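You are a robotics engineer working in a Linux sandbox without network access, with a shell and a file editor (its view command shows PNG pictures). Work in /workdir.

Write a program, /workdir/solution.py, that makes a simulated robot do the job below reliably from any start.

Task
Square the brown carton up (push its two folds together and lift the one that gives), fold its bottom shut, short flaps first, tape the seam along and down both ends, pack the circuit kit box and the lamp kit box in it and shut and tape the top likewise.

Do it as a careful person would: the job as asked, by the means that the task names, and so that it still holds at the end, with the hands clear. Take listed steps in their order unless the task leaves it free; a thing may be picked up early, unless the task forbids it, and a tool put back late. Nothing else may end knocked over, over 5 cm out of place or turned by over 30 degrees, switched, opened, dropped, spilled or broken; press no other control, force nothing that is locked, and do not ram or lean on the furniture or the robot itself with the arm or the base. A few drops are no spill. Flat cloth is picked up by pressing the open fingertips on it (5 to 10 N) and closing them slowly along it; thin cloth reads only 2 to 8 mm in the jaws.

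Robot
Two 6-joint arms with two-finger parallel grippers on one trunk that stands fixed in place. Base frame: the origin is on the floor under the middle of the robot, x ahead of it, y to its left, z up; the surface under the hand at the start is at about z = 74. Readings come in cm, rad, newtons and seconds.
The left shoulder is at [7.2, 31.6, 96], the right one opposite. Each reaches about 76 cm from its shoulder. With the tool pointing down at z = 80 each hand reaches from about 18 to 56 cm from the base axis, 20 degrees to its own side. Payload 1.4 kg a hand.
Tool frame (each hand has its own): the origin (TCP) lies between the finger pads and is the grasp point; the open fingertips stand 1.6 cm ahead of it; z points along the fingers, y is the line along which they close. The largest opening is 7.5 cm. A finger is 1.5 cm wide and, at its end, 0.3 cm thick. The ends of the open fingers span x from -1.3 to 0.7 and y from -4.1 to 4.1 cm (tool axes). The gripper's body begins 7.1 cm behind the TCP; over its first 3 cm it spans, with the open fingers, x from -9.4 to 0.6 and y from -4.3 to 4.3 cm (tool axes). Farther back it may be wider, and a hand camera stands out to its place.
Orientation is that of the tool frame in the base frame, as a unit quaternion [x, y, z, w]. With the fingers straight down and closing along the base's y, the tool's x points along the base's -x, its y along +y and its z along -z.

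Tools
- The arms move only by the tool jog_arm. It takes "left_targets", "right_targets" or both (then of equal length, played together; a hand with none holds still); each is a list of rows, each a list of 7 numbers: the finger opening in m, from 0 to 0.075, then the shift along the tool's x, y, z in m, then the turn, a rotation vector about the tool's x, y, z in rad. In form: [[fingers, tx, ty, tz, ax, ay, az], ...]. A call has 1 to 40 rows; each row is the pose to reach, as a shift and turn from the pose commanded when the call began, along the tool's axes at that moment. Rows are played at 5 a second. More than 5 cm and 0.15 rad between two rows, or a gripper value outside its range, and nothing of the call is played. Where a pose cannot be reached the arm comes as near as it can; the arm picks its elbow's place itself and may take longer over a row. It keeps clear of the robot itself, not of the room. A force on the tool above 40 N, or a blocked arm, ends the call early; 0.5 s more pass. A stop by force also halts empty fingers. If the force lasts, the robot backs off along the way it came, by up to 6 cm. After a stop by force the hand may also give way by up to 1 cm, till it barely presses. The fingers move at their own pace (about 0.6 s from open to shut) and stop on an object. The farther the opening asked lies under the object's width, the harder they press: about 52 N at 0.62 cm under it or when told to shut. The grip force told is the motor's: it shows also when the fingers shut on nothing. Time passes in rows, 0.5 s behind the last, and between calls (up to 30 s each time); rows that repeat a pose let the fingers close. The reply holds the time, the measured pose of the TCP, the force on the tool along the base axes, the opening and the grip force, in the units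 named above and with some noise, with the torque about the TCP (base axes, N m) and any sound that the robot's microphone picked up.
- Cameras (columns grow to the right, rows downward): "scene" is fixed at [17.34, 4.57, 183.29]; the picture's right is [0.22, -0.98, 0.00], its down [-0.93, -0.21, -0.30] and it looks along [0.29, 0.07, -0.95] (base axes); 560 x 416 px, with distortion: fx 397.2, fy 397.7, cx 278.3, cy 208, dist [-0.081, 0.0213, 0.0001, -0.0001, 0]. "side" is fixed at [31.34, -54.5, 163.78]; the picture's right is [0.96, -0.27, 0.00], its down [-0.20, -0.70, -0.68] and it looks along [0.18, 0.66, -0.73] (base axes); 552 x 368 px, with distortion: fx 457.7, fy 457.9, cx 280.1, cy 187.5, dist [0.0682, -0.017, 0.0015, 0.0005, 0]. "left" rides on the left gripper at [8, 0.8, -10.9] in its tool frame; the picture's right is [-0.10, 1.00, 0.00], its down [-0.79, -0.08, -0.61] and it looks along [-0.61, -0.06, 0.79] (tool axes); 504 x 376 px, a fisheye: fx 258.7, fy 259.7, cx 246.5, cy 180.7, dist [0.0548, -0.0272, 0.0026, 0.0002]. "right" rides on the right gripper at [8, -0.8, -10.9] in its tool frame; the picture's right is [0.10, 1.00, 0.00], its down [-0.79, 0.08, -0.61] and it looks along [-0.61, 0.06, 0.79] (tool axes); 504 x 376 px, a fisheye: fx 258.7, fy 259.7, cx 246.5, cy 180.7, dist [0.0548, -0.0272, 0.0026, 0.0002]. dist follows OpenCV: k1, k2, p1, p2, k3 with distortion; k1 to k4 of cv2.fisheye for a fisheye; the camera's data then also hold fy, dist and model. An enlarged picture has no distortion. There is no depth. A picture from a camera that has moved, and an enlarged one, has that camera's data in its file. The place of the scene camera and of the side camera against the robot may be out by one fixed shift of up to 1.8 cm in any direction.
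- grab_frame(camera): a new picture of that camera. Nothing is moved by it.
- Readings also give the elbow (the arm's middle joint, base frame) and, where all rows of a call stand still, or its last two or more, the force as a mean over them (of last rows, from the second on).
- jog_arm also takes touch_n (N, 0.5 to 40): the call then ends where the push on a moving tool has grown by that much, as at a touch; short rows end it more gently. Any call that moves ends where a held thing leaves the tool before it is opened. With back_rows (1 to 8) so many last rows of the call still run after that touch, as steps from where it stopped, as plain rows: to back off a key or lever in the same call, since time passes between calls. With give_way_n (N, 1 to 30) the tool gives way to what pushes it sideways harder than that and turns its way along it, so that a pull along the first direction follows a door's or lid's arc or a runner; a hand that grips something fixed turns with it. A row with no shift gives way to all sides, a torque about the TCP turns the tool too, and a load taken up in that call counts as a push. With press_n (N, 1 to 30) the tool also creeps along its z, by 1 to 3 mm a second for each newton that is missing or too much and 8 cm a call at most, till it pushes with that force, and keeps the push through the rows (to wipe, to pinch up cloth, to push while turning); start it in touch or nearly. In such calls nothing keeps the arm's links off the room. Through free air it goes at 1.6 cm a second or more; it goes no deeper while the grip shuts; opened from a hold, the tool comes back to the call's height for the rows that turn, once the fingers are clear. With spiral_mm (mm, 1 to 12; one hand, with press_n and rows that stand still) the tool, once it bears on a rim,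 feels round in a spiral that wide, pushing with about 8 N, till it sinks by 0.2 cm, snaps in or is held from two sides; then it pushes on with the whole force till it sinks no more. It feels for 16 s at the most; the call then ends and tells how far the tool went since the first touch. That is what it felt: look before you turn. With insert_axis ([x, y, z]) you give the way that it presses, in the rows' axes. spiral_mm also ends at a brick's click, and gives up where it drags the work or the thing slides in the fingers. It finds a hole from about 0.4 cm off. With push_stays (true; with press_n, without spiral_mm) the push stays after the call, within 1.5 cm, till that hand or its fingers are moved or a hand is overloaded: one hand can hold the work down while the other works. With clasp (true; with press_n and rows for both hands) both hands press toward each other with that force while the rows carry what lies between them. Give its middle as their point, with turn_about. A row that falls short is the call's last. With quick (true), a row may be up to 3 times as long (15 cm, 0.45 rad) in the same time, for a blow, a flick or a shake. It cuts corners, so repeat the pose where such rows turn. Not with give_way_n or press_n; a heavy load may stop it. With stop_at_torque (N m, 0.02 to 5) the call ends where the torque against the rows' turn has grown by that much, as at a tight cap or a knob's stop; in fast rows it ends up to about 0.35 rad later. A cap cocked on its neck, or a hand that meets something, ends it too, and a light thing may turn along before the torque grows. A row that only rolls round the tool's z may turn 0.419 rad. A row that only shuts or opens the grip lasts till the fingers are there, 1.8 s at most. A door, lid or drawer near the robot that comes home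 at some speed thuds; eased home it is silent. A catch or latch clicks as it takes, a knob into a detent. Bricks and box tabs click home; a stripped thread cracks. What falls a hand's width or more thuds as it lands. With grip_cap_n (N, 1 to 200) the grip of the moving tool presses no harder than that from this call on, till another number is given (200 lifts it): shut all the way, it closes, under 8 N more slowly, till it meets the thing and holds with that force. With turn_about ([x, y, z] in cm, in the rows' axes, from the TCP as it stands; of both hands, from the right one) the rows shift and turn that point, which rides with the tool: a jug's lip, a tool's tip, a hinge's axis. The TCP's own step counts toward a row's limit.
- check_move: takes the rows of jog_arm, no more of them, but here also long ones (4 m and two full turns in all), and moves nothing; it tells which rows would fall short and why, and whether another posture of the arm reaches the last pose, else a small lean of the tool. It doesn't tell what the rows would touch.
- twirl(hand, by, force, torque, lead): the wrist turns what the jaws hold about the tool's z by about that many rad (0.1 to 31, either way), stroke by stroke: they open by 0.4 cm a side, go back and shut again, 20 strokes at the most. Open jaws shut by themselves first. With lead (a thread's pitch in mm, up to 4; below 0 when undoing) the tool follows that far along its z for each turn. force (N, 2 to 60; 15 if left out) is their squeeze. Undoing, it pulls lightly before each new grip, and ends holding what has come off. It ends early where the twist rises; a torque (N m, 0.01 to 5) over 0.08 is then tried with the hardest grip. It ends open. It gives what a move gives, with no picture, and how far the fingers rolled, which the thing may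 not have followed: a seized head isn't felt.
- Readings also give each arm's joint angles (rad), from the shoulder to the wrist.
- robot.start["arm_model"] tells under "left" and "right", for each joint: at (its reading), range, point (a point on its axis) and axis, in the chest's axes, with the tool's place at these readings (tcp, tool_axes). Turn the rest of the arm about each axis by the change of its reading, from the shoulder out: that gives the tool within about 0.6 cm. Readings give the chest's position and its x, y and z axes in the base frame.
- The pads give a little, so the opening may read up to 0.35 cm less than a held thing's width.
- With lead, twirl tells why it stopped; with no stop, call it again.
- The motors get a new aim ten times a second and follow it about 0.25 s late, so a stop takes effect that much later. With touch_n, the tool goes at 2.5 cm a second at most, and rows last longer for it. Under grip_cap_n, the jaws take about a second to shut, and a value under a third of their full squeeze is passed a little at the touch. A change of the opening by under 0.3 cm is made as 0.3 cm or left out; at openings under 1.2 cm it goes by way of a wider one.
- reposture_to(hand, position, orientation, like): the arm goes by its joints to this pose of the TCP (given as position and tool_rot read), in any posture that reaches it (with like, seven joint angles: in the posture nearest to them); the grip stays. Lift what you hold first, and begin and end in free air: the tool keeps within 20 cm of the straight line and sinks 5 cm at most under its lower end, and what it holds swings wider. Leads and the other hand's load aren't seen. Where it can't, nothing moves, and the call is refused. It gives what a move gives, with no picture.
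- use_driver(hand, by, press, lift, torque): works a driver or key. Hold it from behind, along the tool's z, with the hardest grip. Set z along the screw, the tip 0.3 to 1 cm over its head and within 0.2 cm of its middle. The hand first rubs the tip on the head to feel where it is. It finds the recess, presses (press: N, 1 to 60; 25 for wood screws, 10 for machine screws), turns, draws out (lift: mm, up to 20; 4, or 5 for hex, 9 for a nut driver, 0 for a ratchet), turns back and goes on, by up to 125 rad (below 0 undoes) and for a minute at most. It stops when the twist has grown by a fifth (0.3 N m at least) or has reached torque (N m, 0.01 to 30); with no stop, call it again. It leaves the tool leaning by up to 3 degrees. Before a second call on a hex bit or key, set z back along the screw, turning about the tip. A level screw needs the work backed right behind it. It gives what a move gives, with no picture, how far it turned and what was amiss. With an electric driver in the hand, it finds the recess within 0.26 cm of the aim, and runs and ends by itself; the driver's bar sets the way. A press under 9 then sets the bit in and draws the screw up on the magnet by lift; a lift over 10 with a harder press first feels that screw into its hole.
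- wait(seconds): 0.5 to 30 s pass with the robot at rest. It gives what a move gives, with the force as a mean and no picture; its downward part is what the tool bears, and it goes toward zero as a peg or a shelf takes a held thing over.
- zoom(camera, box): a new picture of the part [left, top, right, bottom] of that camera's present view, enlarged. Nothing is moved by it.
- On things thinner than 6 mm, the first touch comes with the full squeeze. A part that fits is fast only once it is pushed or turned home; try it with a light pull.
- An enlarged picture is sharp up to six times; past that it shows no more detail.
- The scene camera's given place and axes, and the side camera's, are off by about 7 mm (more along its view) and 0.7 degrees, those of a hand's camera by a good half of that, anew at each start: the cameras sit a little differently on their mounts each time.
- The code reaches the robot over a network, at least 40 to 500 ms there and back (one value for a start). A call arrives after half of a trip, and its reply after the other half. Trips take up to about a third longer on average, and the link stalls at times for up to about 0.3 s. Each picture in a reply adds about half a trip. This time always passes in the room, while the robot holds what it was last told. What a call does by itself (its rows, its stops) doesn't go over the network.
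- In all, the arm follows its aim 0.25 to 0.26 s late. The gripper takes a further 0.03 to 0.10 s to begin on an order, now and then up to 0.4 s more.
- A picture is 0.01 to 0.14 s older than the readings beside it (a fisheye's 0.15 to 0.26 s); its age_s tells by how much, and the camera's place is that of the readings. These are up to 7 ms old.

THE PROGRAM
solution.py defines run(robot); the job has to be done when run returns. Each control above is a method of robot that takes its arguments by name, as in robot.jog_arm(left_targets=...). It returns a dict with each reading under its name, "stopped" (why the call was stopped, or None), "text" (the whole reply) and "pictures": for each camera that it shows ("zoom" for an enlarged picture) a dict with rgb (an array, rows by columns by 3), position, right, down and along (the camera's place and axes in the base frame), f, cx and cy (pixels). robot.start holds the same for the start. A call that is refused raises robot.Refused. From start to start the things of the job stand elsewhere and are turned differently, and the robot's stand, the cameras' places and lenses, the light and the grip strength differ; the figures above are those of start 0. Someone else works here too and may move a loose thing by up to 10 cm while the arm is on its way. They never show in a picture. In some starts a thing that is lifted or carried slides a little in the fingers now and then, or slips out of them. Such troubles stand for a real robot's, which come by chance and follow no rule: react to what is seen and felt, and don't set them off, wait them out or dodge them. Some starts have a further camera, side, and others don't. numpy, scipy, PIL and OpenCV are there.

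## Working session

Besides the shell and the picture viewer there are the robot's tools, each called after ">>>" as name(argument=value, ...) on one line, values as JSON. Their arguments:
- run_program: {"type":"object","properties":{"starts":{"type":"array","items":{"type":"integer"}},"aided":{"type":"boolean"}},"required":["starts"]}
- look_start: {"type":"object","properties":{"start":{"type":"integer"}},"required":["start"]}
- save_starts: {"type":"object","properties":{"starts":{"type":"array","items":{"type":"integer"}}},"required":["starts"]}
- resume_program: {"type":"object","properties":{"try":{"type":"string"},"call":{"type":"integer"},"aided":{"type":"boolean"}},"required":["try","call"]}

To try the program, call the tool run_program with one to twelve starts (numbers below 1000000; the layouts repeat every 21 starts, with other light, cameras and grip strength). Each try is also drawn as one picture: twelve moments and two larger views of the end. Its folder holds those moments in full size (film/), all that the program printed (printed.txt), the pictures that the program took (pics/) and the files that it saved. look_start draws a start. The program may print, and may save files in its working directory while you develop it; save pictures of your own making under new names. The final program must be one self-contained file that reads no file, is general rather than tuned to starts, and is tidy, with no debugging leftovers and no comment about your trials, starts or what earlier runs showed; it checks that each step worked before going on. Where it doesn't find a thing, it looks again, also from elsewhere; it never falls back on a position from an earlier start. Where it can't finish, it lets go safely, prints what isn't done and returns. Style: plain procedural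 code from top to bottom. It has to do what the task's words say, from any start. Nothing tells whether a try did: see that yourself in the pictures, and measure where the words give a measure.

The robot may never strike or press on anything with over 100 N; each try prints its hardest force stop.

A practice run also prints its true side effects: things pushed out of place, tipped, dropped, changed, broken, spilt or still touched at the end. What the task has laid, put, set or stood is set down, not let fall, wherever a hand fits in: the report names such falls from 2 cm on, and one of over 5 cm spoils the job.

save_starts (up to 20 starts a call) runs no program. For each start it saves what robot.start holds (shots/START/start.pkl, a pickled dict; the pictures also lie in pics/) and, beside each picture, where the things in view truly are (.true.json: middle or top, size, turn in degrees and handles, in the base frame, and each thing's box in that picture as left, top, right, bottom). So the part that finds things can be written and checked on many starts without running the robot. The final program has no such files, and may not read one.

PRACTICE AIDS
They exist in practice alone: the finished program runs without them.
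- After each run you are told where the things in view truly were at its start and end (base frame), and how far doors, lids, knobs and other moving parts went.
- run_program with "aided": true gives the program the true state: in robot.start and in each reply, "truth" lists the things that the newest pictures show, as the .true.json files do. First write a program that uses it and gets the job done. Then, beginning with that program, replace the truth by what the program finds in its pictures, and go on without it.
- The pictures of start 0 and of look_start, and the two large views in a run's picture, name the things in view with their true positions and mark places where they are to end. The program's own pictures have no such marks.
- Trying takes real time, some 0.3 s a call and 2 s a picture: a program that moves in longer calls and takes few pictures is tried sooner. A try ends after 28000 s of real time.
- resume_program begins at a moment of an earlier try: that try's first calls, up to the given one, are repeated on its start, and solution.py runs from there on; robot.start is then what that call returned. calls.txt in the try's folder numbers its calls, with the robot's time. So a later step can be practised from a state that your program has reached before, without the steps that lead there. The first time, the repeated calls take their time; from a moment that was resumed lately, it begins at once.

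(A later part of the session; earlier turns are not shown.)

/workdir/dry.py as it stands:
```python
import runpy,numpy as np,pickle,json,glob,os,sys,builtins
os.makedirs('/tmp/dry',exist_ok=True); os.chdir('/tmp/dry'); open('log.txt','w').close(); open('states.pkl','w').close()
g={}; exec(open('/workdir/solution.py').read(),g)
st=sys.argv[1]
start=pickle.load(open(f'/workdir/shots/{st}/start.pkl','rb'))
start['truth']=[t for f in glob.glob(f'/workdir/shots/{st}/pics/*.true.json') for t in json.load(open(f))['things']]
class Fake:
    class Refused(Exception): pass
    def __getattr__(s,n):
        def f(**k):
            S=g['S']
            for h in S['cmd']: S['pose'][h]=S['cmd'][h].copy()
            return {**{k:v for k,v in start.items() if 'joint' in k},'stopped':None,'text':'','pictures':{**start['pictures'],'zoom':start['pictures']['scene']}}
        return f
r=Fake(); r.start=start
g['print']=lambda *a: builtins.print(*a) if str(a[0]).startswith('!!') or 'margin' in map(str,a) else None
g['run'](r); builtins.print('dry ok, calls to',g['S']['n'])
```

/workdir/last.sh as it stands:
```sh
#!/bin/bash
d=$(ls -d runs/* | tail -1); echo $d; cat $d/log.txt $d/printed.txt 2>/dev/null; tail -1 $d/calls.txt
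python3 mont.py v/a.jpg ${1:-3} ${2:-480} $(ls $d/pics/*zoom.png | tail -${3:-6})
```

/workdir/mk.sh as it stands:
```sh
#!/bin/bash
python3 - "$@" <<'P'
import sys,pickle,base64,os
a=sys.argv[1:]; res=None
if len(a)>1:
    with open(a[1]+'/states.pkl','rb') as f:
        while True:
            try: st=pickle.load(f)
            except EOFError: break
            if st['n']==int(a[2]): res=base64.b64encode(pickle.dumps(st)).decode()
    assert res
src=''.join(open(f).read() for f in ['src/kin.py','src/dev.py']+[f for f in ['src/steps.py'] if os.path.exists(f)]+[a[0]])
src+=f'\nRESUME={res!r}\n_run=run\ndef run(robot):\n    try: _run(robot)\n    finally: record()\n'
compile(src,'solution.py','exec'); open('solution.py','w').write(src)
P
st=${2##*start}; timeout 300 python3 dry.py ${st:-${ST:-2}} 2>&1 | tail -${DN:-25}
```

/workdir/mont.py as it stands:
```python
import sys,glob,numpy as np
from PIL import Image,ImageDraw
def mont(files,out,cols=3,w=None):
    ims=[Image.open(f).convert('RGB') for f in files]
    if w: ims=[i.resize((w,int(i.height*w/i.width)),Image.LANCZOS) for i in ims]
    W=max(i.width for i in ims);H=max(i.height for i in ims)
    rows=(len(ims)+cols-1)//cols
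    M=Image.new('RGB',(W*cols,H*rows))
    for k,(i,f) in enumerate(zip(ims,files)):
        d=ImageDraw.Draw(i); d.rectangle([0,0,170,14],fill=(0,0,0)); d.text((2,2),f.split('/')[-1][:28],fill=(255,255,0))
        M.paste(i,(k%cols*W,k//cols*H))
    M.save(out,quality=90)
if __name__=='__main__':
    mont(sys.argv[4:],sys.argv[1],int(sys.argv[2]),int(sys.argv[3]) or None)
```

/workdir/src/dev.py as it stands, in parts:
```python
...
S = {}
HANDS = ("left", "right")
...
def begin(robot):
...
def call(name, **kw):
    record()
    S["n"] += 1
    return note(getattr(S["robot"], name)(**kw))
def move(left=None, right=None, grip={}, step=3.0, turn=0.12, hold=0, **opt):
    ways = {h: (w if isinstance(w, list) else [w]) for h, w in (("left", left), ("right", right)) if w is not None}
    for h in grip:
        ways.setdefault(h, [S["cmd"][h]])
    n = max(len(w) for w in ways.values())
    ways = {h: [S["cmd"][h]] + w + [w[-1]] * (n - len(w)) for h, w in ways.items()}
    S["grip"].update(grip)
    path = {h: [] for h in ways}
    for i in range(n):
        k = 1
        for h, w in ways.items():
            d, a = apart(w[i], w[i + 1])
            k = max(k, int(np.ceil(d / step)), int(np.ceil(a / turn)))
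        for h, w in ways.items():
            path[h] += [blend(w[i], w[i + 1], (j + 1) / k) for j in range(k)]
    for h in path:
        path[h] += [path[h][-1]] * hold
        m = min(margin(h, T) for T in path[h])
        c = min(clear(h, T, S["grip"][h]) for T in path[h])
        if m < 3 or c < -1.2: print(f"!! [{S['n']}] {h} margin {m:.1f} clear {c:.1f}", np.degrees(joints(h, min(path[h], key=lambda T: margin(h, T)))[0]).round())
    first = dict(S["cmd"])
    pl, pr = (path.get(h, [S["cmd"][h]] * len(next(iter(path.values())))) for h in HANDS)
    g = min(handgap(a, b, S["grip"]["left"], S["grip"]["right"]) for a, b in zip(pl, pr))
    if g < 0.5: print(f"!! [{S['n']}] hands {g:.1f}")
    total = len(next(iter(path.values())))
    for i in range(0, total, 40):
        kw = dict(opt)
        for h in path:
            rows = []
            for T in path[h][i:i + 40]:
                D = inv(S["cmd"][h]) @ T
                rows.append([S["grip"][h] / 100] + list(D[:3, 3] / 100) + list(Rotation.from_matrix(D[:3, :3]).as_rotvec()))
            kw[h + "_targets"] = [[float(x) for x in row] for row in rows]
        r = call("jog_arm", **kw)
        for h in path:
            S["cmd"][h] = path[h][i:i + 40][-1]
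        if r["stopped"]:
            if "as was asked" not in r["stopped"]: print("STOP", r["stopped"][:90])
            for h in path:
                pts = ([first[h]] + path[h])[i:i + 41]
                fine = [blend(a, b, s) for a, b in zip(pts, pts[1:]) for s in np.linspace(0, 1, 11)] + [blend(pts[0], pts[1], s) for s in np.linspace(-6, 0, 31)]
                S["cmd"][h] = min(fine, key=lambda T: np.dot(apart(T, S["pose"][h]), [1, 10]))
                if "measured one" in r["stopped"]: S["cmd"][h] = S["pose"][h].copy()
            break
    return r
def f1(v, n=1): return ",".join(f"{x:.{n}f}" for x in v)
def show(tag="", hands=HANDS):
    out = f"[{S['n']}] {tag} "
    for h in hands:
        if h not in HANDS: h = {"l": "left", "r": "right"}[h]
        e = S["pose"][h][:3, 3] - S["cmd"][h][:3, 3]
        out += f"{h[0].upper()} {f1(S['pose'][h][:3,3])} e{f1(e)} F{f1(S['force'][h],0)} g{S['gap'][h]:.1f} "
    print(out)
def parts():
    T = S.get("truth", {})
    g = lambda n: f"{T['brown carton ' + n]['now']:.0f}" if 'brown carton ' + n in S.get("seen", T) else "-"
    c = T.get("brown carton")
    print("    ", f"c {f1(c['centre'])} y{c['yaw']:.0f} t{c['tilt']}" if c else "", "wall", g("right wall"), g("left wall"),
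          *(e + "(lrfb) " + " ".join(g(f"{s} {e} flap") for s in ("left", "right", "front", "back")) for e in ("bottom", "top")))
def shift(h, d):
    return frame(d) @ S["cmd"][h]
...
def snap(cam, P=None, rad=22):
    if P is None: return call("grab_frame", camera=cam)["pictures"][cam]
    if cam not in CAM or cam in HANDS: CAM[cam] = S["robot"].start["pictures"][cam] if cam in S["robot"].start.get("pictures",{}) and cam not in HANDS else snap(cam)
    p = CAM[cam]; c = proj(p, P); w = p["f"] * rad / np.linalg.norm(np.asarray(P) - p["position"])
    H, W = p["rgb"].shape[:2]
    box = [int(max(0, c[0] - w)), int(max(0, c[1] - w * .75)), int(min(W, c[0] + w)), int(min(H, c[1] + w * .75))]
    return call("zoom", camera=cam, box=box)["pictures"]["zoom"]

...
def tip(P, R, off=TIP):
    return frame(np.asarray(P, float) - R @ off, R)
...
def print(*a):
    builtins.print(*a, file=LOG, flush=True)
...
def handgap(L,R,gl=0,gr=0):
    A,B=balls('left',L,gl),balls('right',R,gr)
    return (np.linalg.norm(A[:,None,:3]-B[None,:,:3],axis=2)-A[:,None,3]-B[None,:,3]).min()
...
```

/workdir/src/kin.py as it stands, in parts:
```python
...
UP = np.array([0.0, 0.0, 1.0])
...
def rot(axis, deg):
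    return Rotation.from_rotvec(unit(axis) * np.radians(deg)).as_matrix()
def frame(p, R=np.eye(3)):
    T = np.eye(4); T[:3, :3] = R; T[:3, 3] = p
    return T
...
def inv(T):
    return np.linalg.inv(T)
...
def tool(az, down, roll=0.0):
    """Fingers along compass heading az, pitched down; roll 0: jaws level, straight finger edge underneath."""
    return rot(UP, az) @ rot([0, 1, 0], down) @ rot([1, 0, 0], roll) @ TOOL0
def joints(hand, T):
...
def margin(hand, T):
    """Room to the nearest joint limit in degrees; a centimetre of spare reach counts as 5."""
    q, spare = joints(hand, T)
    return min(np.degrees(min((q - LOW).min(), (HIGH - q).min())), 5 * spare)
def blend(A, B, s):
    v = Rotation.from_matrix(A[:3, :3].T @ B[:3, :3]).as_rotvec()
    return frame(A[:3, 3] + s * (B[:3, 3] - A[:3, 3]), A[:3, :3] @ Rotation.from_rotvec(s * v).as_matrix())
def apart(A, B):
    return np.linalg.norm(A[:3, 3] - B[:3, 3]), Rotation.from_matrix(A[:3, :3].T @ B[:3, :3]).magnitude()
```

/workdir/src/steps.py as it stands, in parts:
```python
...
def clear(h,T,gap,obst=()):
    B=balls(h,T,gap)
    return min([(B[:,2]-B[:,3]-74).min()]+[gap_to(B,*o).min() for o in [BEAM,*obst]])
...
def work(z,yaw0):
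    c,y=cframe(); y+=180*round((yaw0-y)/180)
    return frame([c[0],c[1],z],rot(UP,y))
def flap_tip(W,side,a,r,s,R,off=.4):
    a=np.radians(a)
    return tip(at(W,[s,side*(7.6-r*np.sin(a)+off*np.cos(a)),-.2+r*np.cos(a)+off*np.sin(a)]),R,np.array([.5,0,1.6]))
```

View /workdir/v/a.jpg

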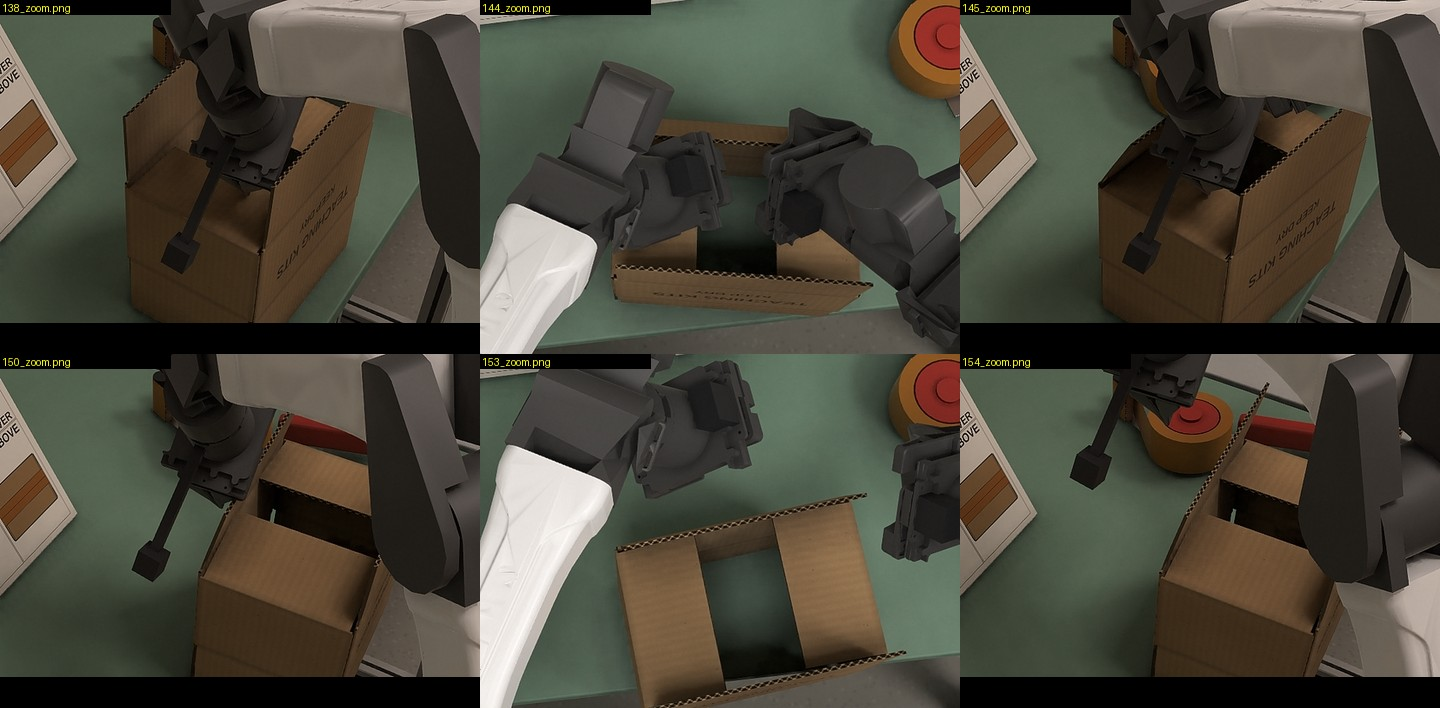

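```bash
cd /workdir && python3 - <<'P'
import re
s=open('src/dev.py').read()
old=s[s.index('def move('):s.index('def f1(')]
new='''def move(left=None, right=None, grip={}, step=3.0, turn=0.12, hold=0, **opt):
    """ways: poses or (pose, gap) pairs"""
    ways = {h: (w if isinstance(w, list) else [w]) for h, w in (("left", left), ("right", right)) if w is not None}
    for h in grip:
        ways.setdefault(h, [S["cmd"][h]])
    S["grip"].update(grip)
    n = max(len(w) for w in ways.values())
    for h, w in ways.items():
        g = S["grip"][h]; out = [(S["cmd"][h], g)]
        for p in w + [w[-1]] * (n - len(w)):
            if isinstance(p, tuple): p, g = p
            out.append((p, g))
        ways[h] = out
    path = {h: [] for h in ways}; gaps = {h: [] for h in ways}
    for i in range(n):
        k = 1
        for h, w in ways.items():
            d, a = apart(w[i][0], w[i + 1][0])
            k = max(k, int(np.ceil(d / step)), int(np.ceil(a / turn)))
        for h, w in ways.items():
            path[h] += [blend(w[i][0], w[i + 1][0], (j + 1) / k) for j in range(k)]
            gaps[h] += list(np.linspace(w[i][1], w[i + 1][1], k + 1)[1:])
    for h in path:
        path[h] += [path[h][-1]] * hold; gaps[h] += [gaps[h][-1]] * hold
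        m = min(margin(h, T) for T in path[h])
        c = min(clear(h, T, g) for T, g in zip(path[h], gaps[h]))
        if m < 3 or c < -1.2: print(f"!! [{S['n']}] {h} margin {m:.1f} clear {c:.1f}", np.degrees(joints(h, min(path[h], key=lambda T: margin(h, T)))[0]).round())
    total = len(next(iter(path.values())))
    pl, pr = (path.get(h, [S["cmd"][h]] * total) for h in HANDS)
    gl, gr = (gaps.get(h, [S["grip"][h]] * total) for h in HANDS)
    g = min(handgap(*a) for a in zip(pl, pr, gl, gr))
    if g < 0.5: print(f"!! [{S['n']}] hands {g:.1f}")
    i = 0
    while i < total:
        kw = dict(opt); first = dict(S["cmd"])
        for h in path:
            rows = []
            for T, g in zip(path[h][i:i + 40], gaps[h][i:i + 40]):
                D = inv(S["cmd"][h]) @ T
                rows.append([g / 100] + list(D[:3, 3] / 100) + list(Rotation.from_matrix(D[:3, :3]).as_rotvec()))
            kw[h + "_targets"] = [[float(x) for x in row] for row in rows]
        r = call("jog_arm", **kw)
        for h in path:
            S["cmd"][h] = path[h][i:i + 40][-1]; S["grip"][h] = gaps[h][i:i + 40][-1]
        if r["stopped"]:
            if "as was asked" not in r["stopped"]: print("STOP", r["stopped"][:150])
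            import re
            m = re.search(r"row (\\d+)", r["stopped"]); k = int(m.group(1)) if m else 1
            for h in path:
                pts = [first[h]] + path[h][i:i + 40]
                fine = [blend(a, b, s) for a, b in zip(pts, pts[1:]) for s in np.linspace(0, 1, 11)] + [blend(pts[0], pts[1], s) for s in np.linspace(-6, 0, 31)]
                S["cmd"][h] = min(fine, key=lambda T: np.dot(apart(T, S["pose"][h]), [1, 10]))
                if "measured one" in r["stopped"]: S["cmd"][h] = S["pose"][h].copy()
                S["grip"][h] = gaps[h][min(i + k - 1, total - 1)]
            if "held thing left" in r["stopped"] and S.get("loose", True):
                i += k
                continue
            break
        i += 40
    return r
'''
open('src/dev.py','w').write(s.replace(old,new))
P
cat > e17.py <<'E'
def run(robot):
    begin(robot); snap('scene'); S['truth']['brown carton'].update(centre=[33.4,-.6,86.6],yaw=-93); S['truth']['brown carton back wall'].update(centre=[48.7,-1.9,86.6])
    W=work(91.8,270)
    def A(s,h,b,g,x0): return (W@tip([s,7.45-x0,h],rot([1,0,0],b)@tool(180,60),np.array([.6,g/2+.15,1.6])),g)
    def B(s,y,h,p=55): return W@tip([s,y,h],tool(8,p),np.array([.6,0,1.6]))
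    move(left=[B(-9,-2,6),B(-6,-2,4)],right=[A(13,5,30,7.5,1.3),A(7,4,30,7.5,1.3)],grip={'right':7.5},hold=1); parts()
    move(left=B(-6,-2,-1.6),right=A(6,-.6,30,7.5,1.3),step=1,hold=2); show('down'); parts(); snap('side',W[:3,3],22)
    for b,g,x in ((38,5.5,.8),(46,3.5,.4),(50,2.0,.2)):
        move(right=A(6,-.6,b,g,x),turn=.04,hold=2); show(f'b{b}'); parts()
    snap('scene',W[:3,3],22); snap('side',W[:3,3],22)
    def F(a,r=5.5): a=np.radians(a); return B(-4,7.6-r*np.sin(a)+.4*np.cos(a),.2+r*np.cos(a)+.4*np.sin(a)-.6)
    move(left=[B(-8,-2,4),B(-6,0,8),frame(UP*3.5)@F(48)],hold=1); parts()
    move(left=F(55),step=1,hold=2); show('took'); parts()
    move(right=[A(7,0,50,4,.8),A(14,2.5,48,4,1.5),A(15,6,40,4,2)],step=1.5,hold=1); show('out'); parts()
    move(left=[F(a) for a in (60,70,80,90,95)],step=.6,hold=2); show('shut'); parts(); snap('side',W[:3,3],22)
    move(left=[F(a) for a in (80,60,45)]+[frame(UP*5)@F(40)],step=1,hold=2); show('free'); parts(); snap('scene',W[:3,3],22); snap('side',W[:3,3],22)
E
./mk.sh e17.py runs/023_start2 100
```

```text
dry ok, calls to 117
```

>>> resume_program(try="runs/023_start2", call=100, aided=true)

```text
start 2: the program ran to its end; ended at 218 s after 17 calls; force stops 0; side effects: none; picture: runs/027_start2/film.png
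truly, at the start (base frame, cm): brown carton middle [48.0, 4.7, 74.2], turned -104.0 degrees; circuit kit box middle [49.1, 32.3, 77.2], turned 18.0 degrees; brown carton inside top [43.6, 5.8, 81.8], turned -104.0 degrees; lamp kit box middle [45.8, 46.6, 77.2], turned -130.0 degrees; red tape gun middle [54.0, -29.7, 76.9], turned 16.0 degrees; brown carton right bottom flap middle [35.2, -11.1, 74.4], turned to -0.0 degrees (shut 90.0, open 0.0); brown carton right wall middle [43.4, -13.2, 74.4], turned to 2.0 degrees (shut 90.0, open 0.0); brown carton back bottom flap middle [35.7, -7.6, 75.1], turned to 0.0 degrees (shut 90.0, open 0.0); brown carton back wall middle [44.3, -9.8, 75.1], turned to 178.0 degrees (shut 90.0, open 0.0); brown carton back top flap middle [52.9, -12.0, 75.1], turned to 0.0 degrees (shut 90.0, open 0.0); scrap tray middle [56.5, -63.0, 75.5], turned -90.0 degrees
truly, at the end (base frame, cm): brown carton middle [33.5, -1.2, 86.6], turned -97.0 degrees; circuit kit box middle [49.1, 32.3, 77.2], turned 18.0 degrees; brown carton inside top [41.1, -2.0, 91.1], turned -97.0 degrees; lamp kit box middle [45.8, 46.6, 77.2], turned -130.0 degrees; brown carton back bottom flap middle [47.7, -3.0, 95.4], turned to 14.8 degrees (shut 90.0, open 0.0); brown carton left bottom flap middle [41.9, 5.3, 92.2], turned to 76.5 degrees (shut 90.0, open 0.0); brown carton right bottom flap middle [40.3, -9.5, 91.9], turned to 81.9 degrees (shut 90.0, open 0.0); brown carton front bottom flap middle [33.4, -1.1, 95.5], turned to -1.4 degrees (shut 90.0, open 0.0); brown carton right wall middle [39.8, -13.2, 86.6], turned to 89.2 degrees (shut 90.0, open 0.0); brown carton back wall middle [48.7, -3.1, 86.6], turned to 90.8 degrees (shut 90.0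, open 0.0); brown carton left wall middle [42.4, 9.0, 86.6], turned to 89.2 degrees (shut 90.0, open 0.0); brown carton right top flap middle [39.8, -13.2, 78.2], turned to 0.0 degrees (shut 90.0, open 0.0); brown carton left top flap middle [42.4, 9.0, 78.2], turned to 0.0 degrees (shut 90.0, open 0.0); brown carton back top flap middle [48.7, -3.1, 77.8], turned to -0.1 degrees (shut 90.0, open 0.0); brown carton front top flap middle [33.5, -1.2, 77.8], turned to 1.1 degrees (shut 90.0, open 0.0); red tape gun middle [54.0, -30.1, 76.9], turned 17.0 degrees
truly, parts that move: brown carton right bottom flap turns from 90 (shut) to 0 (open) degrees: -0 at the start, -0 to 93.7 on the way, 81.9 at the end; brown carton right wall turns from 90 (shut) to 0 (open) degrees: 2 at the start, 2 to 91.2 on the way, 89.2 at the end; brown carton back bottom flap turns from 90 (shut) to 0 (open) degrees: 0 at the start, -1.4 to 34.9 on the way, 14.8 at the end; brown carton back wall turns from 90 (shut) to 0 (open) degrees: 178 at the start, 88.8 to 178 on the way, 90.8 at the end; brown carton back top flap turns from 90 (shut) to 0 (open) degrees: 0 at the start, -0.1 to 1.9 on the way, -0.1 at the end; brown carton left bottom flap turns from 90 (shut) to 0 (open) degrees: 62.9 at the start, 62.9 to 90.7 on the way, 76.5 at the end; brown carton left wall turns from 90 (shut) to 0 (open) degrees: 88.1 at the start, 87.4 to 91.2 on the way, 89.2 at the end; brown carton front bottom flap turns from 90 (shut) to 0 (open) degrees: -1.1 at the start, -2.2 to -1.1 on the way, -1.4 at the end
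```

```bash
cd /workdir && ./last.sh 3 480 6
```

```text
runs/027_start2
     c 33.4,-0.6,86.6 y-93 t90 wall 88 88 bottom(lrfb) 63 69 -1 -1 top(lrfb) 0 0 -0 2
[103] down L 39.1,5.5,92.2 e-0.2,0.2,0.4 F0,1,3 g0.0 R 49.5,-8.0,94.3 e0.1,-0.0,-0.3 F-0,-1,3 g7.5 
     c 33.5,-0.4,86.6 y-93 t90 wall 87 87 bottom(lrfb) 91 91 -1 -1 top(lrfb) 0 0 -0 2
[105] b38 L 39.2,5.5,92.2 e-0.1,0.2,0.4 F-0,1,3 g0.0 R 48.9,-7.8,93.8 e0.3,0.1,-0.5 F5,2,1 g5.5 
     c 33.6,-0.5,86.6 y-93 t90 wall 88 88 bottom(lrfb) 91 94 -1 4 top(lrfb) 0 0 -0 2
STOP stopped in row 6 (right hand): the held thing left the tool; the commanded pose is now the measured one
[106] b46 L 39.3,5.4,92.3 e0.0,0.1,0.4 F0,1,1 g0.0 R 48.6,-7.7,94.0 e0.0,0.0,0.0 F-1,-1,1 g3.4 
     c 33.5,-0.5,86.6 y-94 t90 wall 89 89 bottom(lrfb) 90 84 -1 20 top(lrfb) 0 0 1 1
STOP stopped in row 3 (right hand): the held thing left the tool; the commanded pose is now the measured one
[107] b50 L 39.5,5.3,92.4 e0.2,-0.0,0.5 F1,0,1 g0.0 R 47.7,-7.6,93.7 e0.0,0.0,0.0 F1,-1,-1 g1.9 
     c 33.6,-0.8,86.6 y-95 t90 wall 91 91 bottom(lrfb) 90 84 -2 35 top(lrfb) 0 0 2 0
     c 33.7,-0.7,86.6 y-95 t90 wall 91 91 bottom(lrfb) 87 84 -1 35 top(lrfb) 0 0 2 0
[111] took L 44.6,3.1,96.8 e0.0,0.2,0.3 F8,-3,2 g0.0 R 47.7,-7.6,93.7 e0.0,0.0,0.0 F-1,-1,1 g1.9 
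     c 33.7,-0.7,86.6 y-95 t90 wall 91 91 bottom(lrfb) 87 84 -1 35 top(lrfb) 0 0 2 0
[112] out L 44.5,3.1,96.8 e0.0,0.1,0.3 F7,-2,2 g0.0 R 46.5,-16.9,100.6 e0.2,-0.1,0.2 F-4,-0,-3 g4.0 
     c 33.4,-1.0,86.6 y-96 t90 wall 89 89 bottom(lrfb) 75 84 -1 15 top(lrfb) 0 0 1 -0
[113] shut L 43.3,3.2,93.5 e0.0,0.1,0.6 F4,-1,2 g0.0 R 46.4,-16.9,100.6 e0.1,-0.1,0.1 F-4,0,-2 g4.0 
     c 33.4,-1.0,86.6 y-96 t90 wall 89 89 bottom(lrfb) 80 84 -1 15 top(lrfb) 0 0 1 -0
[115] free L 45.9,3.2,103.2 e0.3,0.2,0.6 F-8,2,-4 g0.0 R 46.4,-16.9,100.6 e0.2,-0.1,0.1 F-4,-1,-2 g4.0 
     c 33.5,-1.2,86.6 y-97 t90 wall 89 89 bottom(lrfb) 76 82 -1 15 top(lrfb) 0 0 1 -0
117 217.9 s zoom
```

View /workdir/v/a.jpg

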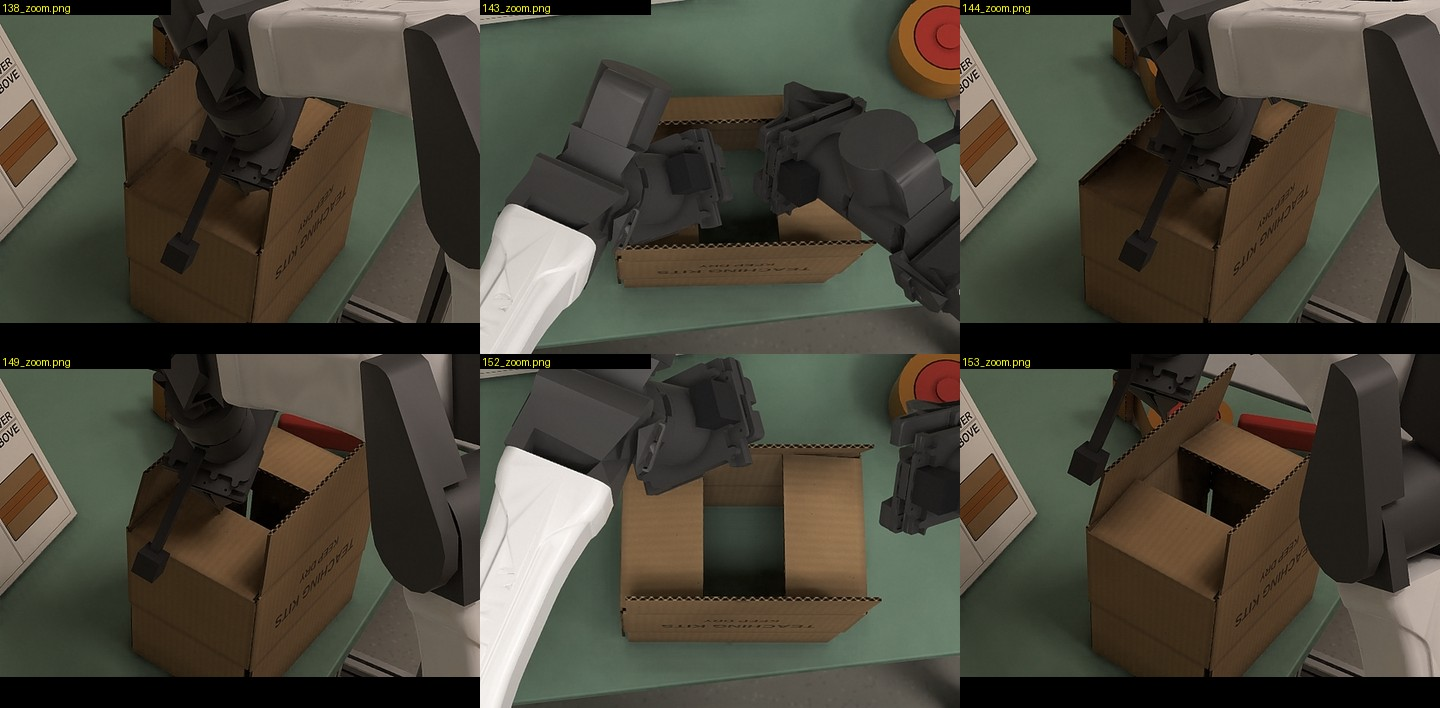

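```bash
cd /workdir && cat e14.py e15.py; cat e13.py; cat e7.py; cat e11.py
```

```text
def run(robot):
    begin(robot); snap('scene'); S['truth']['brown carton'].update(centre=[33.4,-.6,86.6],yaw=-93); S['truth']['brown carton back wall'].update(centre=[48.7,-1.9,86.6])
    W=work(92.3,270); G=frame([0,7.65,3.3],tool(180,55))
    P=W@G; a=frame(W[:3,:3]@[2,0,6])
    move(left=[shift('left',[0,2,4]),frame([40,20,103],tool(-50,40))],right=[frame(a[:3,3]+[-5,-2,0])@P,a@P],grip={'right':3}); move(right=P,hold=1); move(grip={'right':0},hold=3); show('pinch','r')
    W2=frame([47,-10,92.3],rot(UP,190))
    move(right=[frame(UP*1.5)@blend(W,W2,s)@G for s in np.linspace(0,1,6)],hold=1); move(right=W2@G,hold=2); move(grip={'right':3},hold=2)
    move(right=frame(W2[:3,:3]@[2,0,6])@W2@G); snap('scene',[47,-8,90],26); parts()
    W=work(92.3,190)
    if abs(W[1,3]+10)>4: W=W2
    S['mem']['W']=W; print(W[:3,3])
    RL,RR=tool(-70,18),tool(60,50)
    def P(a): return dict(left=flap_tip(W,-1,a,6,0,RL),right=flap_tip(W,1,a,5,-2.5,RR))
    move(**{h:[frame(UP*5)@P(-25)[h],P(-25)[h]] for h in HANDS},grip={'left':0,'right':0},hold=1)
    for top in (30,60,80,90):
        move(**ways([P(a) for a in np.linspace(top-10 if top>60 else top-30,top,5)]),step=.7,hold=2); show(f'to {top}'); parts()
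    snap('scene',W[:3,3],22); snap('side',W[:3,3],22)
    move(right=flap_tip(W,1,90,5,-8,RR),step=1.5); move(left=flap_tip(W,-1,90,10,0,RL,.6),step=1); move(left=flap_tip(W,-1,90,10,0,RL,-1.5),step=.5,hold=2); show('held'); parts()
    move(right=shift('right',[0,-6,8]),hold=2); show('alone'); parts(); snap('scene',W[:3,3],22); snap('side',W[:3,3],22); snap('right')
def run(robot):
    begin(robot); snap('scene'); W2=frame([47,-10,92.3],rot(UP,190))
    W=work(92.3,190)
    if abs(W[1,3]+10)>4: W=W2
    S['mem']['W']=W; print(W[:3,3])
    RL,RR=tool(-70,18),tool(60,50)
    def P(a): return dict(left=flap_tip(W,-1,a,3.5+max(a,0)/45,0,RL),right=flap_tip(W,1,a,4+max(a,0)/90,-1,RR))
    move(**{h:[frame(UP*6)@P(-40)[h],P(-40)[h]] for h in HANDS},grip={'left':0,'right':0},hold=1)
    for top in (30,60,80,90):
        move(**ways([P(a) for a in np.linspace(top-10 if top>60 else top-30,top,5)]),step=.7,hold=2); show(f'to {top}'); parts()
    snap('scene',W[:3,3],22); snap('side',W[:3,3],22)
    move(right=flap_tip(W,1,90,5,-8,RR),step=1.5); move(left=flap_tip(W,-1,90,10,0,RL,.6),step=1); move(left=flap_tip(W,-1,90,10,0,RL,-1.5),step=.5,hold=2); show('held'); parts()
    move(right=shift('right',[0,-6,8]),hold=2); show('alone'); parts(); snap('scene',W[:3,3],22); snap('side',W[:3,3],22); snap('right')
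def run(robot):
    begin(robot); snap('scene'); S['truth']['brown carton'].update(centre=[44.2,-.6,74.2],yaw=-101); C=carton()@frame([0,0,7.65]); u,v=C[:3,0],C[:3,1]; parts()
    move(left=frame([35,32,103],tool(-20,60)),right=frame([*S['cmd']['right'][:2,3],100],S['cmd']['right'][:3,:3]))
    G=frame([0,-9,7.65],tool(120,0,-90))
    P=C@frame([0,-9,7.65],rot([1,0,0],-20)@tool(120,0,-90)); back=frame(-v*6+UP*.8)@P
    move(right=[frame([32,-12,102],tool(15,35,-60)),frame(UP*6)@back,back],grip={'right':4},hold=2); show('before','r')
    move(right=P,step=1.5,hold=1); move(right=frame(UP*2)@P,grip={'right':1.5},step=.7,hold=1); parts()
    move(right=frame(UP*6)@P,grip={'right':0},step=1,hold=2); show('pinch','r'); parts()
    D=frame([40,-3,74+12.55],rot(UP,-90)@rot([1,0,0],-90)); C=S['cmd']['right']@inv(G)
    way=[frame(UP*(4*np.sin(np.pi*s)**.5+1.5*s))@blend(C,D,s)@G for s in np.linspace(0.05,1,12)]
    report('turn','right',way)
    move(right=way[:6],hold=1); parts(); move(right=way[6:],hold=2); show('turned','r'); parts(); snap('side',[42,0,86],28)
    move(right=D@G,step=.5,hold=2); show('down','r'); parts()
    move(grip={'right':3},hold=2); move(right=shift('right',[-2,-3,7])); snap('scene',[42,0,90],26); parts()
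    C=carton(); c=np.array(S['truth']['brown carton back wall']['centre'])/2+C[:3,3]/2; u=C[:3,0]
    if c[2]<85: c=D[:3,3]; u=D[:3,0]
    c[2]=86.55; print(c,u)
    def P(h,a,r=6):
        n=-u if h=='right' else u; a=np.radians(a)
        return tip(c-n*11+UP*5.05+r*(UP*np.cos(a)+n*np.sin(a))+.5*(UP*np.sin(a)-n*np.cos(a)),aim(n*.5-UP*.866,x=-UP))
    for h in HANDS: report('fold',h,[P(h,a) for a in (-20,45,90,135)])
    move(**{h:[frame(UP*6)@P(h,-20),P(h,-20)] for h in HANDS},grip={h:0 for h in HANDS})
    for top in (45,90,110,135):
        move(**{h:[P(h,a) for a in np.linspace(0,top,12)] for h in HANDS},hold=2); show(f'to {top}'); parts()
        if top==90: snap('side',c+UP*5,24)
        move(**{h:[P(h,a) for a in np.linspace(top,-5,10)] for h in HANDS},hold=2); parts()
    call('wait',seconds=10); parts()
    snap('scene',c+UP*5,24); snap('side',c+UP*5,24)
def run(robot):
    begin(robot); S['n']=46
    c=-104; RL=tool(c+35,48,-60); RR=tool(c+180-25,48,70)
    S['cmd']={'left':frame(S['pose']['left'][:3,3]-[2.0,5.9,-2.7],RL),'right':frame(S['pose']['right'][:3,3]-[-.5,-5.8,-3.6],RR)}
    u=heading(-97,0)
    snap('scene'); call('wait',seconds=2); parts()
    R0=S['cmd']['right'].copy(); L0=S['cmd']['left'].copy()
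    for a,rel in ((20,0.1),(35,.4),(50,.55),(70,.6),(90,.6),(110,.6)):
        r=np.radians(a); r0=np.radians(10)
        d=-u*15*(np.cos(r0)-np.cos(r))+UP*15*(np.sin(r)-np.sin(r0))
        move(right=frame(d+rel*np.array([-.5,-5.8,-3.6]))@R0,left=frame(rel*np.array([2,5.9,-2.7]))@L0,step=.7,hold=2); show(f'a{a}'); parts()
        if a in(35,70,110): snap('scene',[47,0,80],28); snap('side',[47,0,80],28)
    move(right=shift('right',u*14+UP*2),step=1,hold=2); show('rel'); parts()
    call('wait',seconds=5); parts()
    snap('scene',[47,0,80],28); snap('side',[47,0,80],28)
def run(robot):
    begin(robot); snap('scene'); C=carton(); u=C[:3,0]; parts()
    move(left=shift('left',[0,5,14])); parts()
    R0=S['cmd']['right'].copy(); a0=np.radians(106)
    def P(a): a=np.radians(a); return frame(15*(np.cos(a)-np.cos(a0))*u+(15*(np.sin(a)-np.sin(a0))-.3)*UP)@R0
    for a in (120,135,150,160):
        move(right=P(a),step=1,hold=2); show(f'a{a}','r'); parts()
    snap('scene',[47,5,80],28)
    for a in (150,135,120,105):
        move(right=frame(UP*(160-a)*.04)@P(a),step=1,hold=2); show(f'a{a}','r'); parts()
    move(right=shift('right',[0,0,6])); parts(); call('wait',seconds=10); parts()
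    snap('scene',[47,5,80],28)
```

```bash
cd /workdir && sed -i 's/if "measured one" in r\["stopped"\]: S\["cmd"\]\[h\]/if "measured one" in r["stopped"] and (len(path) == 1 or h + " hand" in r["stopped"]): S["cmd"][h]/' src/dev.py && cat > e18.py <<'E'
def run(robot):
    begin(robot); snap('scene'); S['truth']['brown carton'].update(centre=[33.4,-.6,86.6],yaw=-93); S['truth']['brown carton back wall'].update(centre=[48.7,-1.9,86.6])
    W=work(91.8,270)
    def A(s,h,b,g,x0): return (W@tip([s,7.45-x0,h],rot([1,0,0],b)@tool(180,60),np.array([.6,g/2+.15,1.6])),g)
    def B(s,y,h,p=55): return W@tip([s,y,h],tool(8,p),np.array([.6,0,1.6]))
    move(left=[B(-9,-2,6),B(-6,-2,4)],right=[A(13,5,30,7.5,1.3),A(7,4,30,7.5,1.3)],grip={'right':7.5},hold=1)
    move(left=B(-6,-2,-1.6),right=A(6,-.8,30,7.5,1.3),step=1,hold=2); show('down'); parts()
    move(right=[A(6,-.8,b,g,x) for b,g,x in ((38,5.5,.8),(46,3.5,.5),(52,2.0,.4),(56,1.3,.4))],turn=.04,hold=2); show('b'); parts()
    snap('side',W[:3,3],22)
    def F(a,r=4.2): a=np.radians(a); return B(-4,7.6-r*np.sin(a)+.4*np.cos(a),.2+r*np.cos(a)+.4*np.sin(a)-.6)
    move(left=[B(-9,-2,4),B(-7,0,9),frame(UP*5.5)@F(45)],hold=1); parts()
    move(left=F(55),step=1,hold=2); show('took'); parts()
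    move(right=[A(7,0,52,4,1),A(14,2.5,48,4,1.5),A(15,6,40,4,2)],step=1.5,hold=1); show('out'); parts()
    move(left=[F(a,r) for a,r in ((60,4.4),(70,4.7),(80,5),(90,5),(100,5))],step=.6,hold=2); show('shut'); parts(); snap('side',W[:3,3],22)
    move(left=[F(a,5) for a in (80,60,45)]+[frame(UP*5)@F(40)],step=1,hold=2); show('free'); parts(); snap('scene',W[:3,3],22)
    W=work(92.3,270); G=frame([4,-7.65,3.3],tool(180,55))
    P=W@G; a=frame(W[:3,:3]@[3,0,7])
    move(left=[shift('left',[0,5,2]),frame([40,20,103],tool(-50,40))],right=[frame(UP*2)@a@P,a@P],grip={'right':3.5}); move(right=P,hold=1); move(grip={'right':0},hold=3); show('pinch','r')
    W2=frame([47,-10,92.3],rot(UP,190))
    move(right=[frame(UP*1.5)@blend(W,W2,s)@G for s in np.linspace(0,1,6)],hold=1); move(right=W2@G,hold=2); move(grip={'right':3},hold=2)
    move(right=frame(W2[:3,:3]@[2,0,7])@W2@G); snap('scene',[47,-8,90],26); parts()
    W=work(92.3,190)
    if abs(W[1,3]+10)>4: W=W2
    S['mem']['W']=W; print(W[:3,3])
    RL,RR=tool(-70,18),tool(45,50)
    move(right=[frame(UP*7)@flap_tip(W,1,45,4.5,4,RR),frame(UP*2)@flap_tip(W,1,45,4.5,4,RR)],left=[frame(UP*6)@flap_tip(W,-1,-30,4.5,-1,RL),flap_tip(W,-1,-30,4.5,-1,RL)],grip={'right':0})
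    move(right=[flap_tip(W,1,a,4.5,4,RR) for a in (45,60,75,90,100)],step=.7,hold=2); show('A down'); parts()
    move(left=[flap_tip(W,-1,a,4.5+max(a,0)/60,-1,RL) for a in range(-20,81,10)],step=.7,hold=2); show('B'); parts(); snap('side',W[:3,3],22)
    move(left=[flap_tip(W,-1,90,10,-1,RL,.6),flap_tip(W,-1,90,10,-1,RL,-1.5)],step=.7,hold=2); show('held'); parts()
    move(right=shift('right',[-2,-6,8]),hold=2); show('alone'); parts(); snap('scene',W[:3,3],22); snap('side',W[:3,3],22)
E
./mk.sh e18.py runs/023_start2 100
```

```text
dry ok, calls to 128
```

>>> resume_program(try="runs/023_start2", call=100, aided=true)

```text
start 2: the program ran to its end; ended at 249 s after 29 calls; force stops 0; side effects: carton front bottom is still touched; picture: runs/028_start2/film.png
truly, at the start (base frame, cm): brown carton middle [48.0, 4.7, 74.2], turned -104.0 degrees; circuit kit box middle [49.1, 32.3, 77.2], turned 18.0 degrees; brown carton inside top [43.6, 5.8, 81.8], turned -104.0 degrees; lamp kit box middle [45.8, 46.6, 77.2], turned -130.0 degrees; red tape gun middle [54.0, -29.7, 76.9], turned 16.0 degrees; brown carton right bottom flap middle [35.2, -11.1, 74.4], turned to -0.0 degrees (shut 90.0, open 0.0); brown carton right wall middle [43.4, -13.2, 74.4], turned to 2.0 degrees (shut 90.0, open 0.0); brown carton back bottom flap middle [35.7, -7.6, 75.1], turned to 0.0 degrees (shut 90.0, open 0.0); brown carton back wall middle [44.3, -9.8, 75.1], turned to 178.0 degrees (shut 90.0, open 0.0); brown carton back top flap middle [52.9, -12.0, 75.1], turned to 0.0 degrees (shut 90.0, open 0.0); scrap tray middle [56.5, -63.0, 75.5], turned -90.0 degrees
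truly, at the end (base frame, cm): brown carton middle [48.3, -12.3, 86.6], turned -175.0 degrees; circuit kit box middle [49.1, 32.3, 77.2], turned 18.0 degrees; brown carton inside top [48.9, -20.0, 91.1], turned -175.0 degrees; lamp kit box middle [45.8, 46.6, 77.2], turned -130.0 degrees; brown carton front bottom flap middle [48.3, -12.3, 95.5], turned to -0.4 degrees (shut 90.0, open 0.0); brown carton right bottom flap middle [41.3, -20.8, 91.5], turned to 87.8 degrees (shut 90.0, open 0.0); brown carton back bottom flap middle [48.9, -26.2, 95.2], turned to 22.3 degrees (shut 90.0, open 0.0); brown carton left bottom flap middle [56.1, -19.2, 92.2], turned to 77.3 degrees (shut 90.0, open 0.0); brown carton right wall middle [37.5, -21.0, 86.6], turned to 87.7 degrees (shut 90.0, open 0.0); brown carton front top flap middle [48.3, -12.2, 77.8], turned to -1.3 degrees (shut 90.0, open 0.0); brown carton left wall middle [59.8, -19.0, 86.6], turned to 87.7 degrees (shut 90.0, open 0.0); brown carton back wall middle [49.0, -27.7, 86.6], turned to 92.3 degrees (shut 90.0, open 0.0); brown carton right top flap middle [37.5, -20.9, 78.2], turned to 0.0 degrees (shut 90.0, open 0.0); brown carton left top flap middle [59.8, -19.0, 78.2], turned to 0.0 degrees (shut 90.0, open 0.0); brown carton back top flap middle [49.0, -27.5, 77.8], turned to 1.8 degrees (shut 90.0, open 0.0); red tape gun middle [53.9, -33.7, 76.9], turned 7.0 degrees
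truly, parts that move: brown carton right bottom flap turns from 90 (shut) to 0 (open) degrees: -0 at the start, -0 to 93.3 on the way, 87.8 at the end; brown carton right wall turns from 90 (shut) to 0 (open) degrees: 2 at the start, 2 to 90.2 on the way, 87.7 at the end; brown carton back bottom flap turns from 90 (shut) to 0 (open) degrees: 0 at the start, -1.4 to 47.4 on the way, 22.3 at the end; brown carton back wall turns from 90 (shut) to 0 (open) degrees: 178 at the start, 89.8 to 178 on the way, 92.3 at the end; brown carton back top flap turns from 90 (shut) to 0 (open) degrees: 0 at the start, -1.4 to 2.1 on the way, 1.8 at the end; brown carton left bottom flap turns from 90 (shut) to 0 (open) degrees: 62.9 at the start, 62.9 to 91.5 on the way, 77.3 at the end; brown carton left wall turns from 90 (shut) to 0 (open) degrees: 88.1 at the start, 87.4 to 90.2 on the way, 87.7 at the end; brown carton front bottom flap turns from 90 (shut) to 0 (open) degrees: -1.1 at the start, -3 to 2.7 on the way, -0.4 at the end
```

```bash
cd /workdir && ./last.sh 4 400 7
```

```text
runs/028_start2
[103] down L 39.1,5.5,92.3 e-0.2,0.3,0.4 F0,1,3 g0.0 R 49.5,-8.0,94.1 e0.1,-0.0,-0.3 F-0,-1,3 g7.5 
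     c 33.5,-0.4,86.6 y-93 t90 wall 88 88 bottom(lrfb) 90 93 -1 -1 top(lrfb) 0 0 -0 2
STOP stopped in row 14 (right hand): the held thing left the tool; the commanded pose is now the measured one
[105] b L 39.5,5.3,92.3 e0.2,0.0,0.5 F0,-0,2 g0.0 R 47.2,-7.6,93.2 e0.3,0.2,0.6 F5,2,2 g1.1 
     c 33.7,-0.6,86.6 y-95 t88 wall 90 90 bottom(lrfb) 92 86 -2 47 top(lrfb) 0 0 -3 1
     c 33.6,-0.6,86.6 y-95 t88 wall 90 90 bottom(lrfb) 87 86 -2 47 top(lrfb) 0 0 -2 1
[108] took L 46.0,3.0,96.4 e0.4,0.1,0.6 F5,-1,2 g0.0 R 47.0,-7.7,93.1 e0.2,0.2,0.5 F2,1,1 g1.1 
     c 33.6,-0.6,86.6 y-95 t89 wall 90 90 bottom(lrfb) 87 86 -3 47 top(lrfb) 0 0 -0 1
[109] out L 46.1,2.9,96.4 e0.5,-0.0,0.6 F3,-0,2 g0.0 R 46.5,-16.7,100.4 e0.3,0.1,-0.1 F-5,0,-2 g4.0 
     c 31.9,-3.1,86.6 y-86 t90 wall 87 87 bottom(lrfb) 78 88 -1 24 top(lrfb) 0 0 1 -0
[110] shut L 44.1,3.0,93.4 e0.3,0.0,0.9 F5,1,7 g0.0 R 46.4,-16.8,100.4 e0.2,0.0,-0.1 F-4,-1,-1 g4.0 
     c 29.3,-4.4,86.6 y-80 t90 wall 87 87 bottom(lrfb) 78 88 -1 24 top(lrfb) 0 0 2 -1
[112] free L 46.7,3.2,102.2 e0.3,0.3,0.7 F-8,3,-6 g0.0 R 46.4,-16.8,100.4 e0.2,0.1,-0.1 F-3,-1,-2 g4.0 
     c 29.3,-4.4,86.6 y-80 t90 wall 87 87 bottom(lrfb) 78 88 -1 24 top(lrfb) 0 0 2 -1
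[116] pinch R 30.0,-8.7,95.8 e-0.1,-0.0,0.2 F-2,-3,-0 g0.2 
     c 45.2,-1.7,86.6 y-171 t90 wall 88 88 bottom(lrfb) 78 88 1 22 top(lrfb) 0 0 1 0
[46.15 -9.3  92.3 ]
[123] A down L 45.4,2.6,97.3 e0.3,0.4,0.5 F0,1,2 g0.0 R 41.9,-13.4,93.3 e-0.4,0.0,0.0 F1,-1,3 g0.0 
     c 46.3,-4.1,86.6 y-165 t90 wall 87 87 bottom(lrfb) 77 88 0 23 top(lrfb) 0 0 1 2
[124] B L 46.3,-5.8,95.2 e-0.1,0.2,0.8 F-4,3,1 g0.0 R 41.9,-13.5,93.3 e-0.3,-0.0,0.0 F1,-1,1 g0.0 
     c 46.9,-7.3,86.6 y-163 t90 wall 88 88 bottom(lrfb) 77 88 2 22 top(lrfb) 0 0 -0 2
[126] held L 47.9,-10.0,93.4 e0.9,0.2,1.9 F0,5,5 g0.0 R 42.7,-14.4,93.3 e0.5,-1.0,0.0 F1,-5,2 g0.0 
     c 48.4,-12.2,86.6 y-176 t90 wall 88 88 bottom(lrfb) 77 88 -3 22 top(lrfb) 0 0 -2 2
[127] alone L 47.5,-10.2,93.0 e0.5,0.1,1.5 F0,1,2 g0.0 R 40.4,-19.4,101.1 e0.2,0.0,-0.1 F-0,1,-2 g0.0 
     c 48.3,-12.3,86.6 y-175 t90 wall 88 88 bottom(lrfb) 77 88 -0 22 top(lrfb) 0 0 -1 2
129 249.0 s zoom
```

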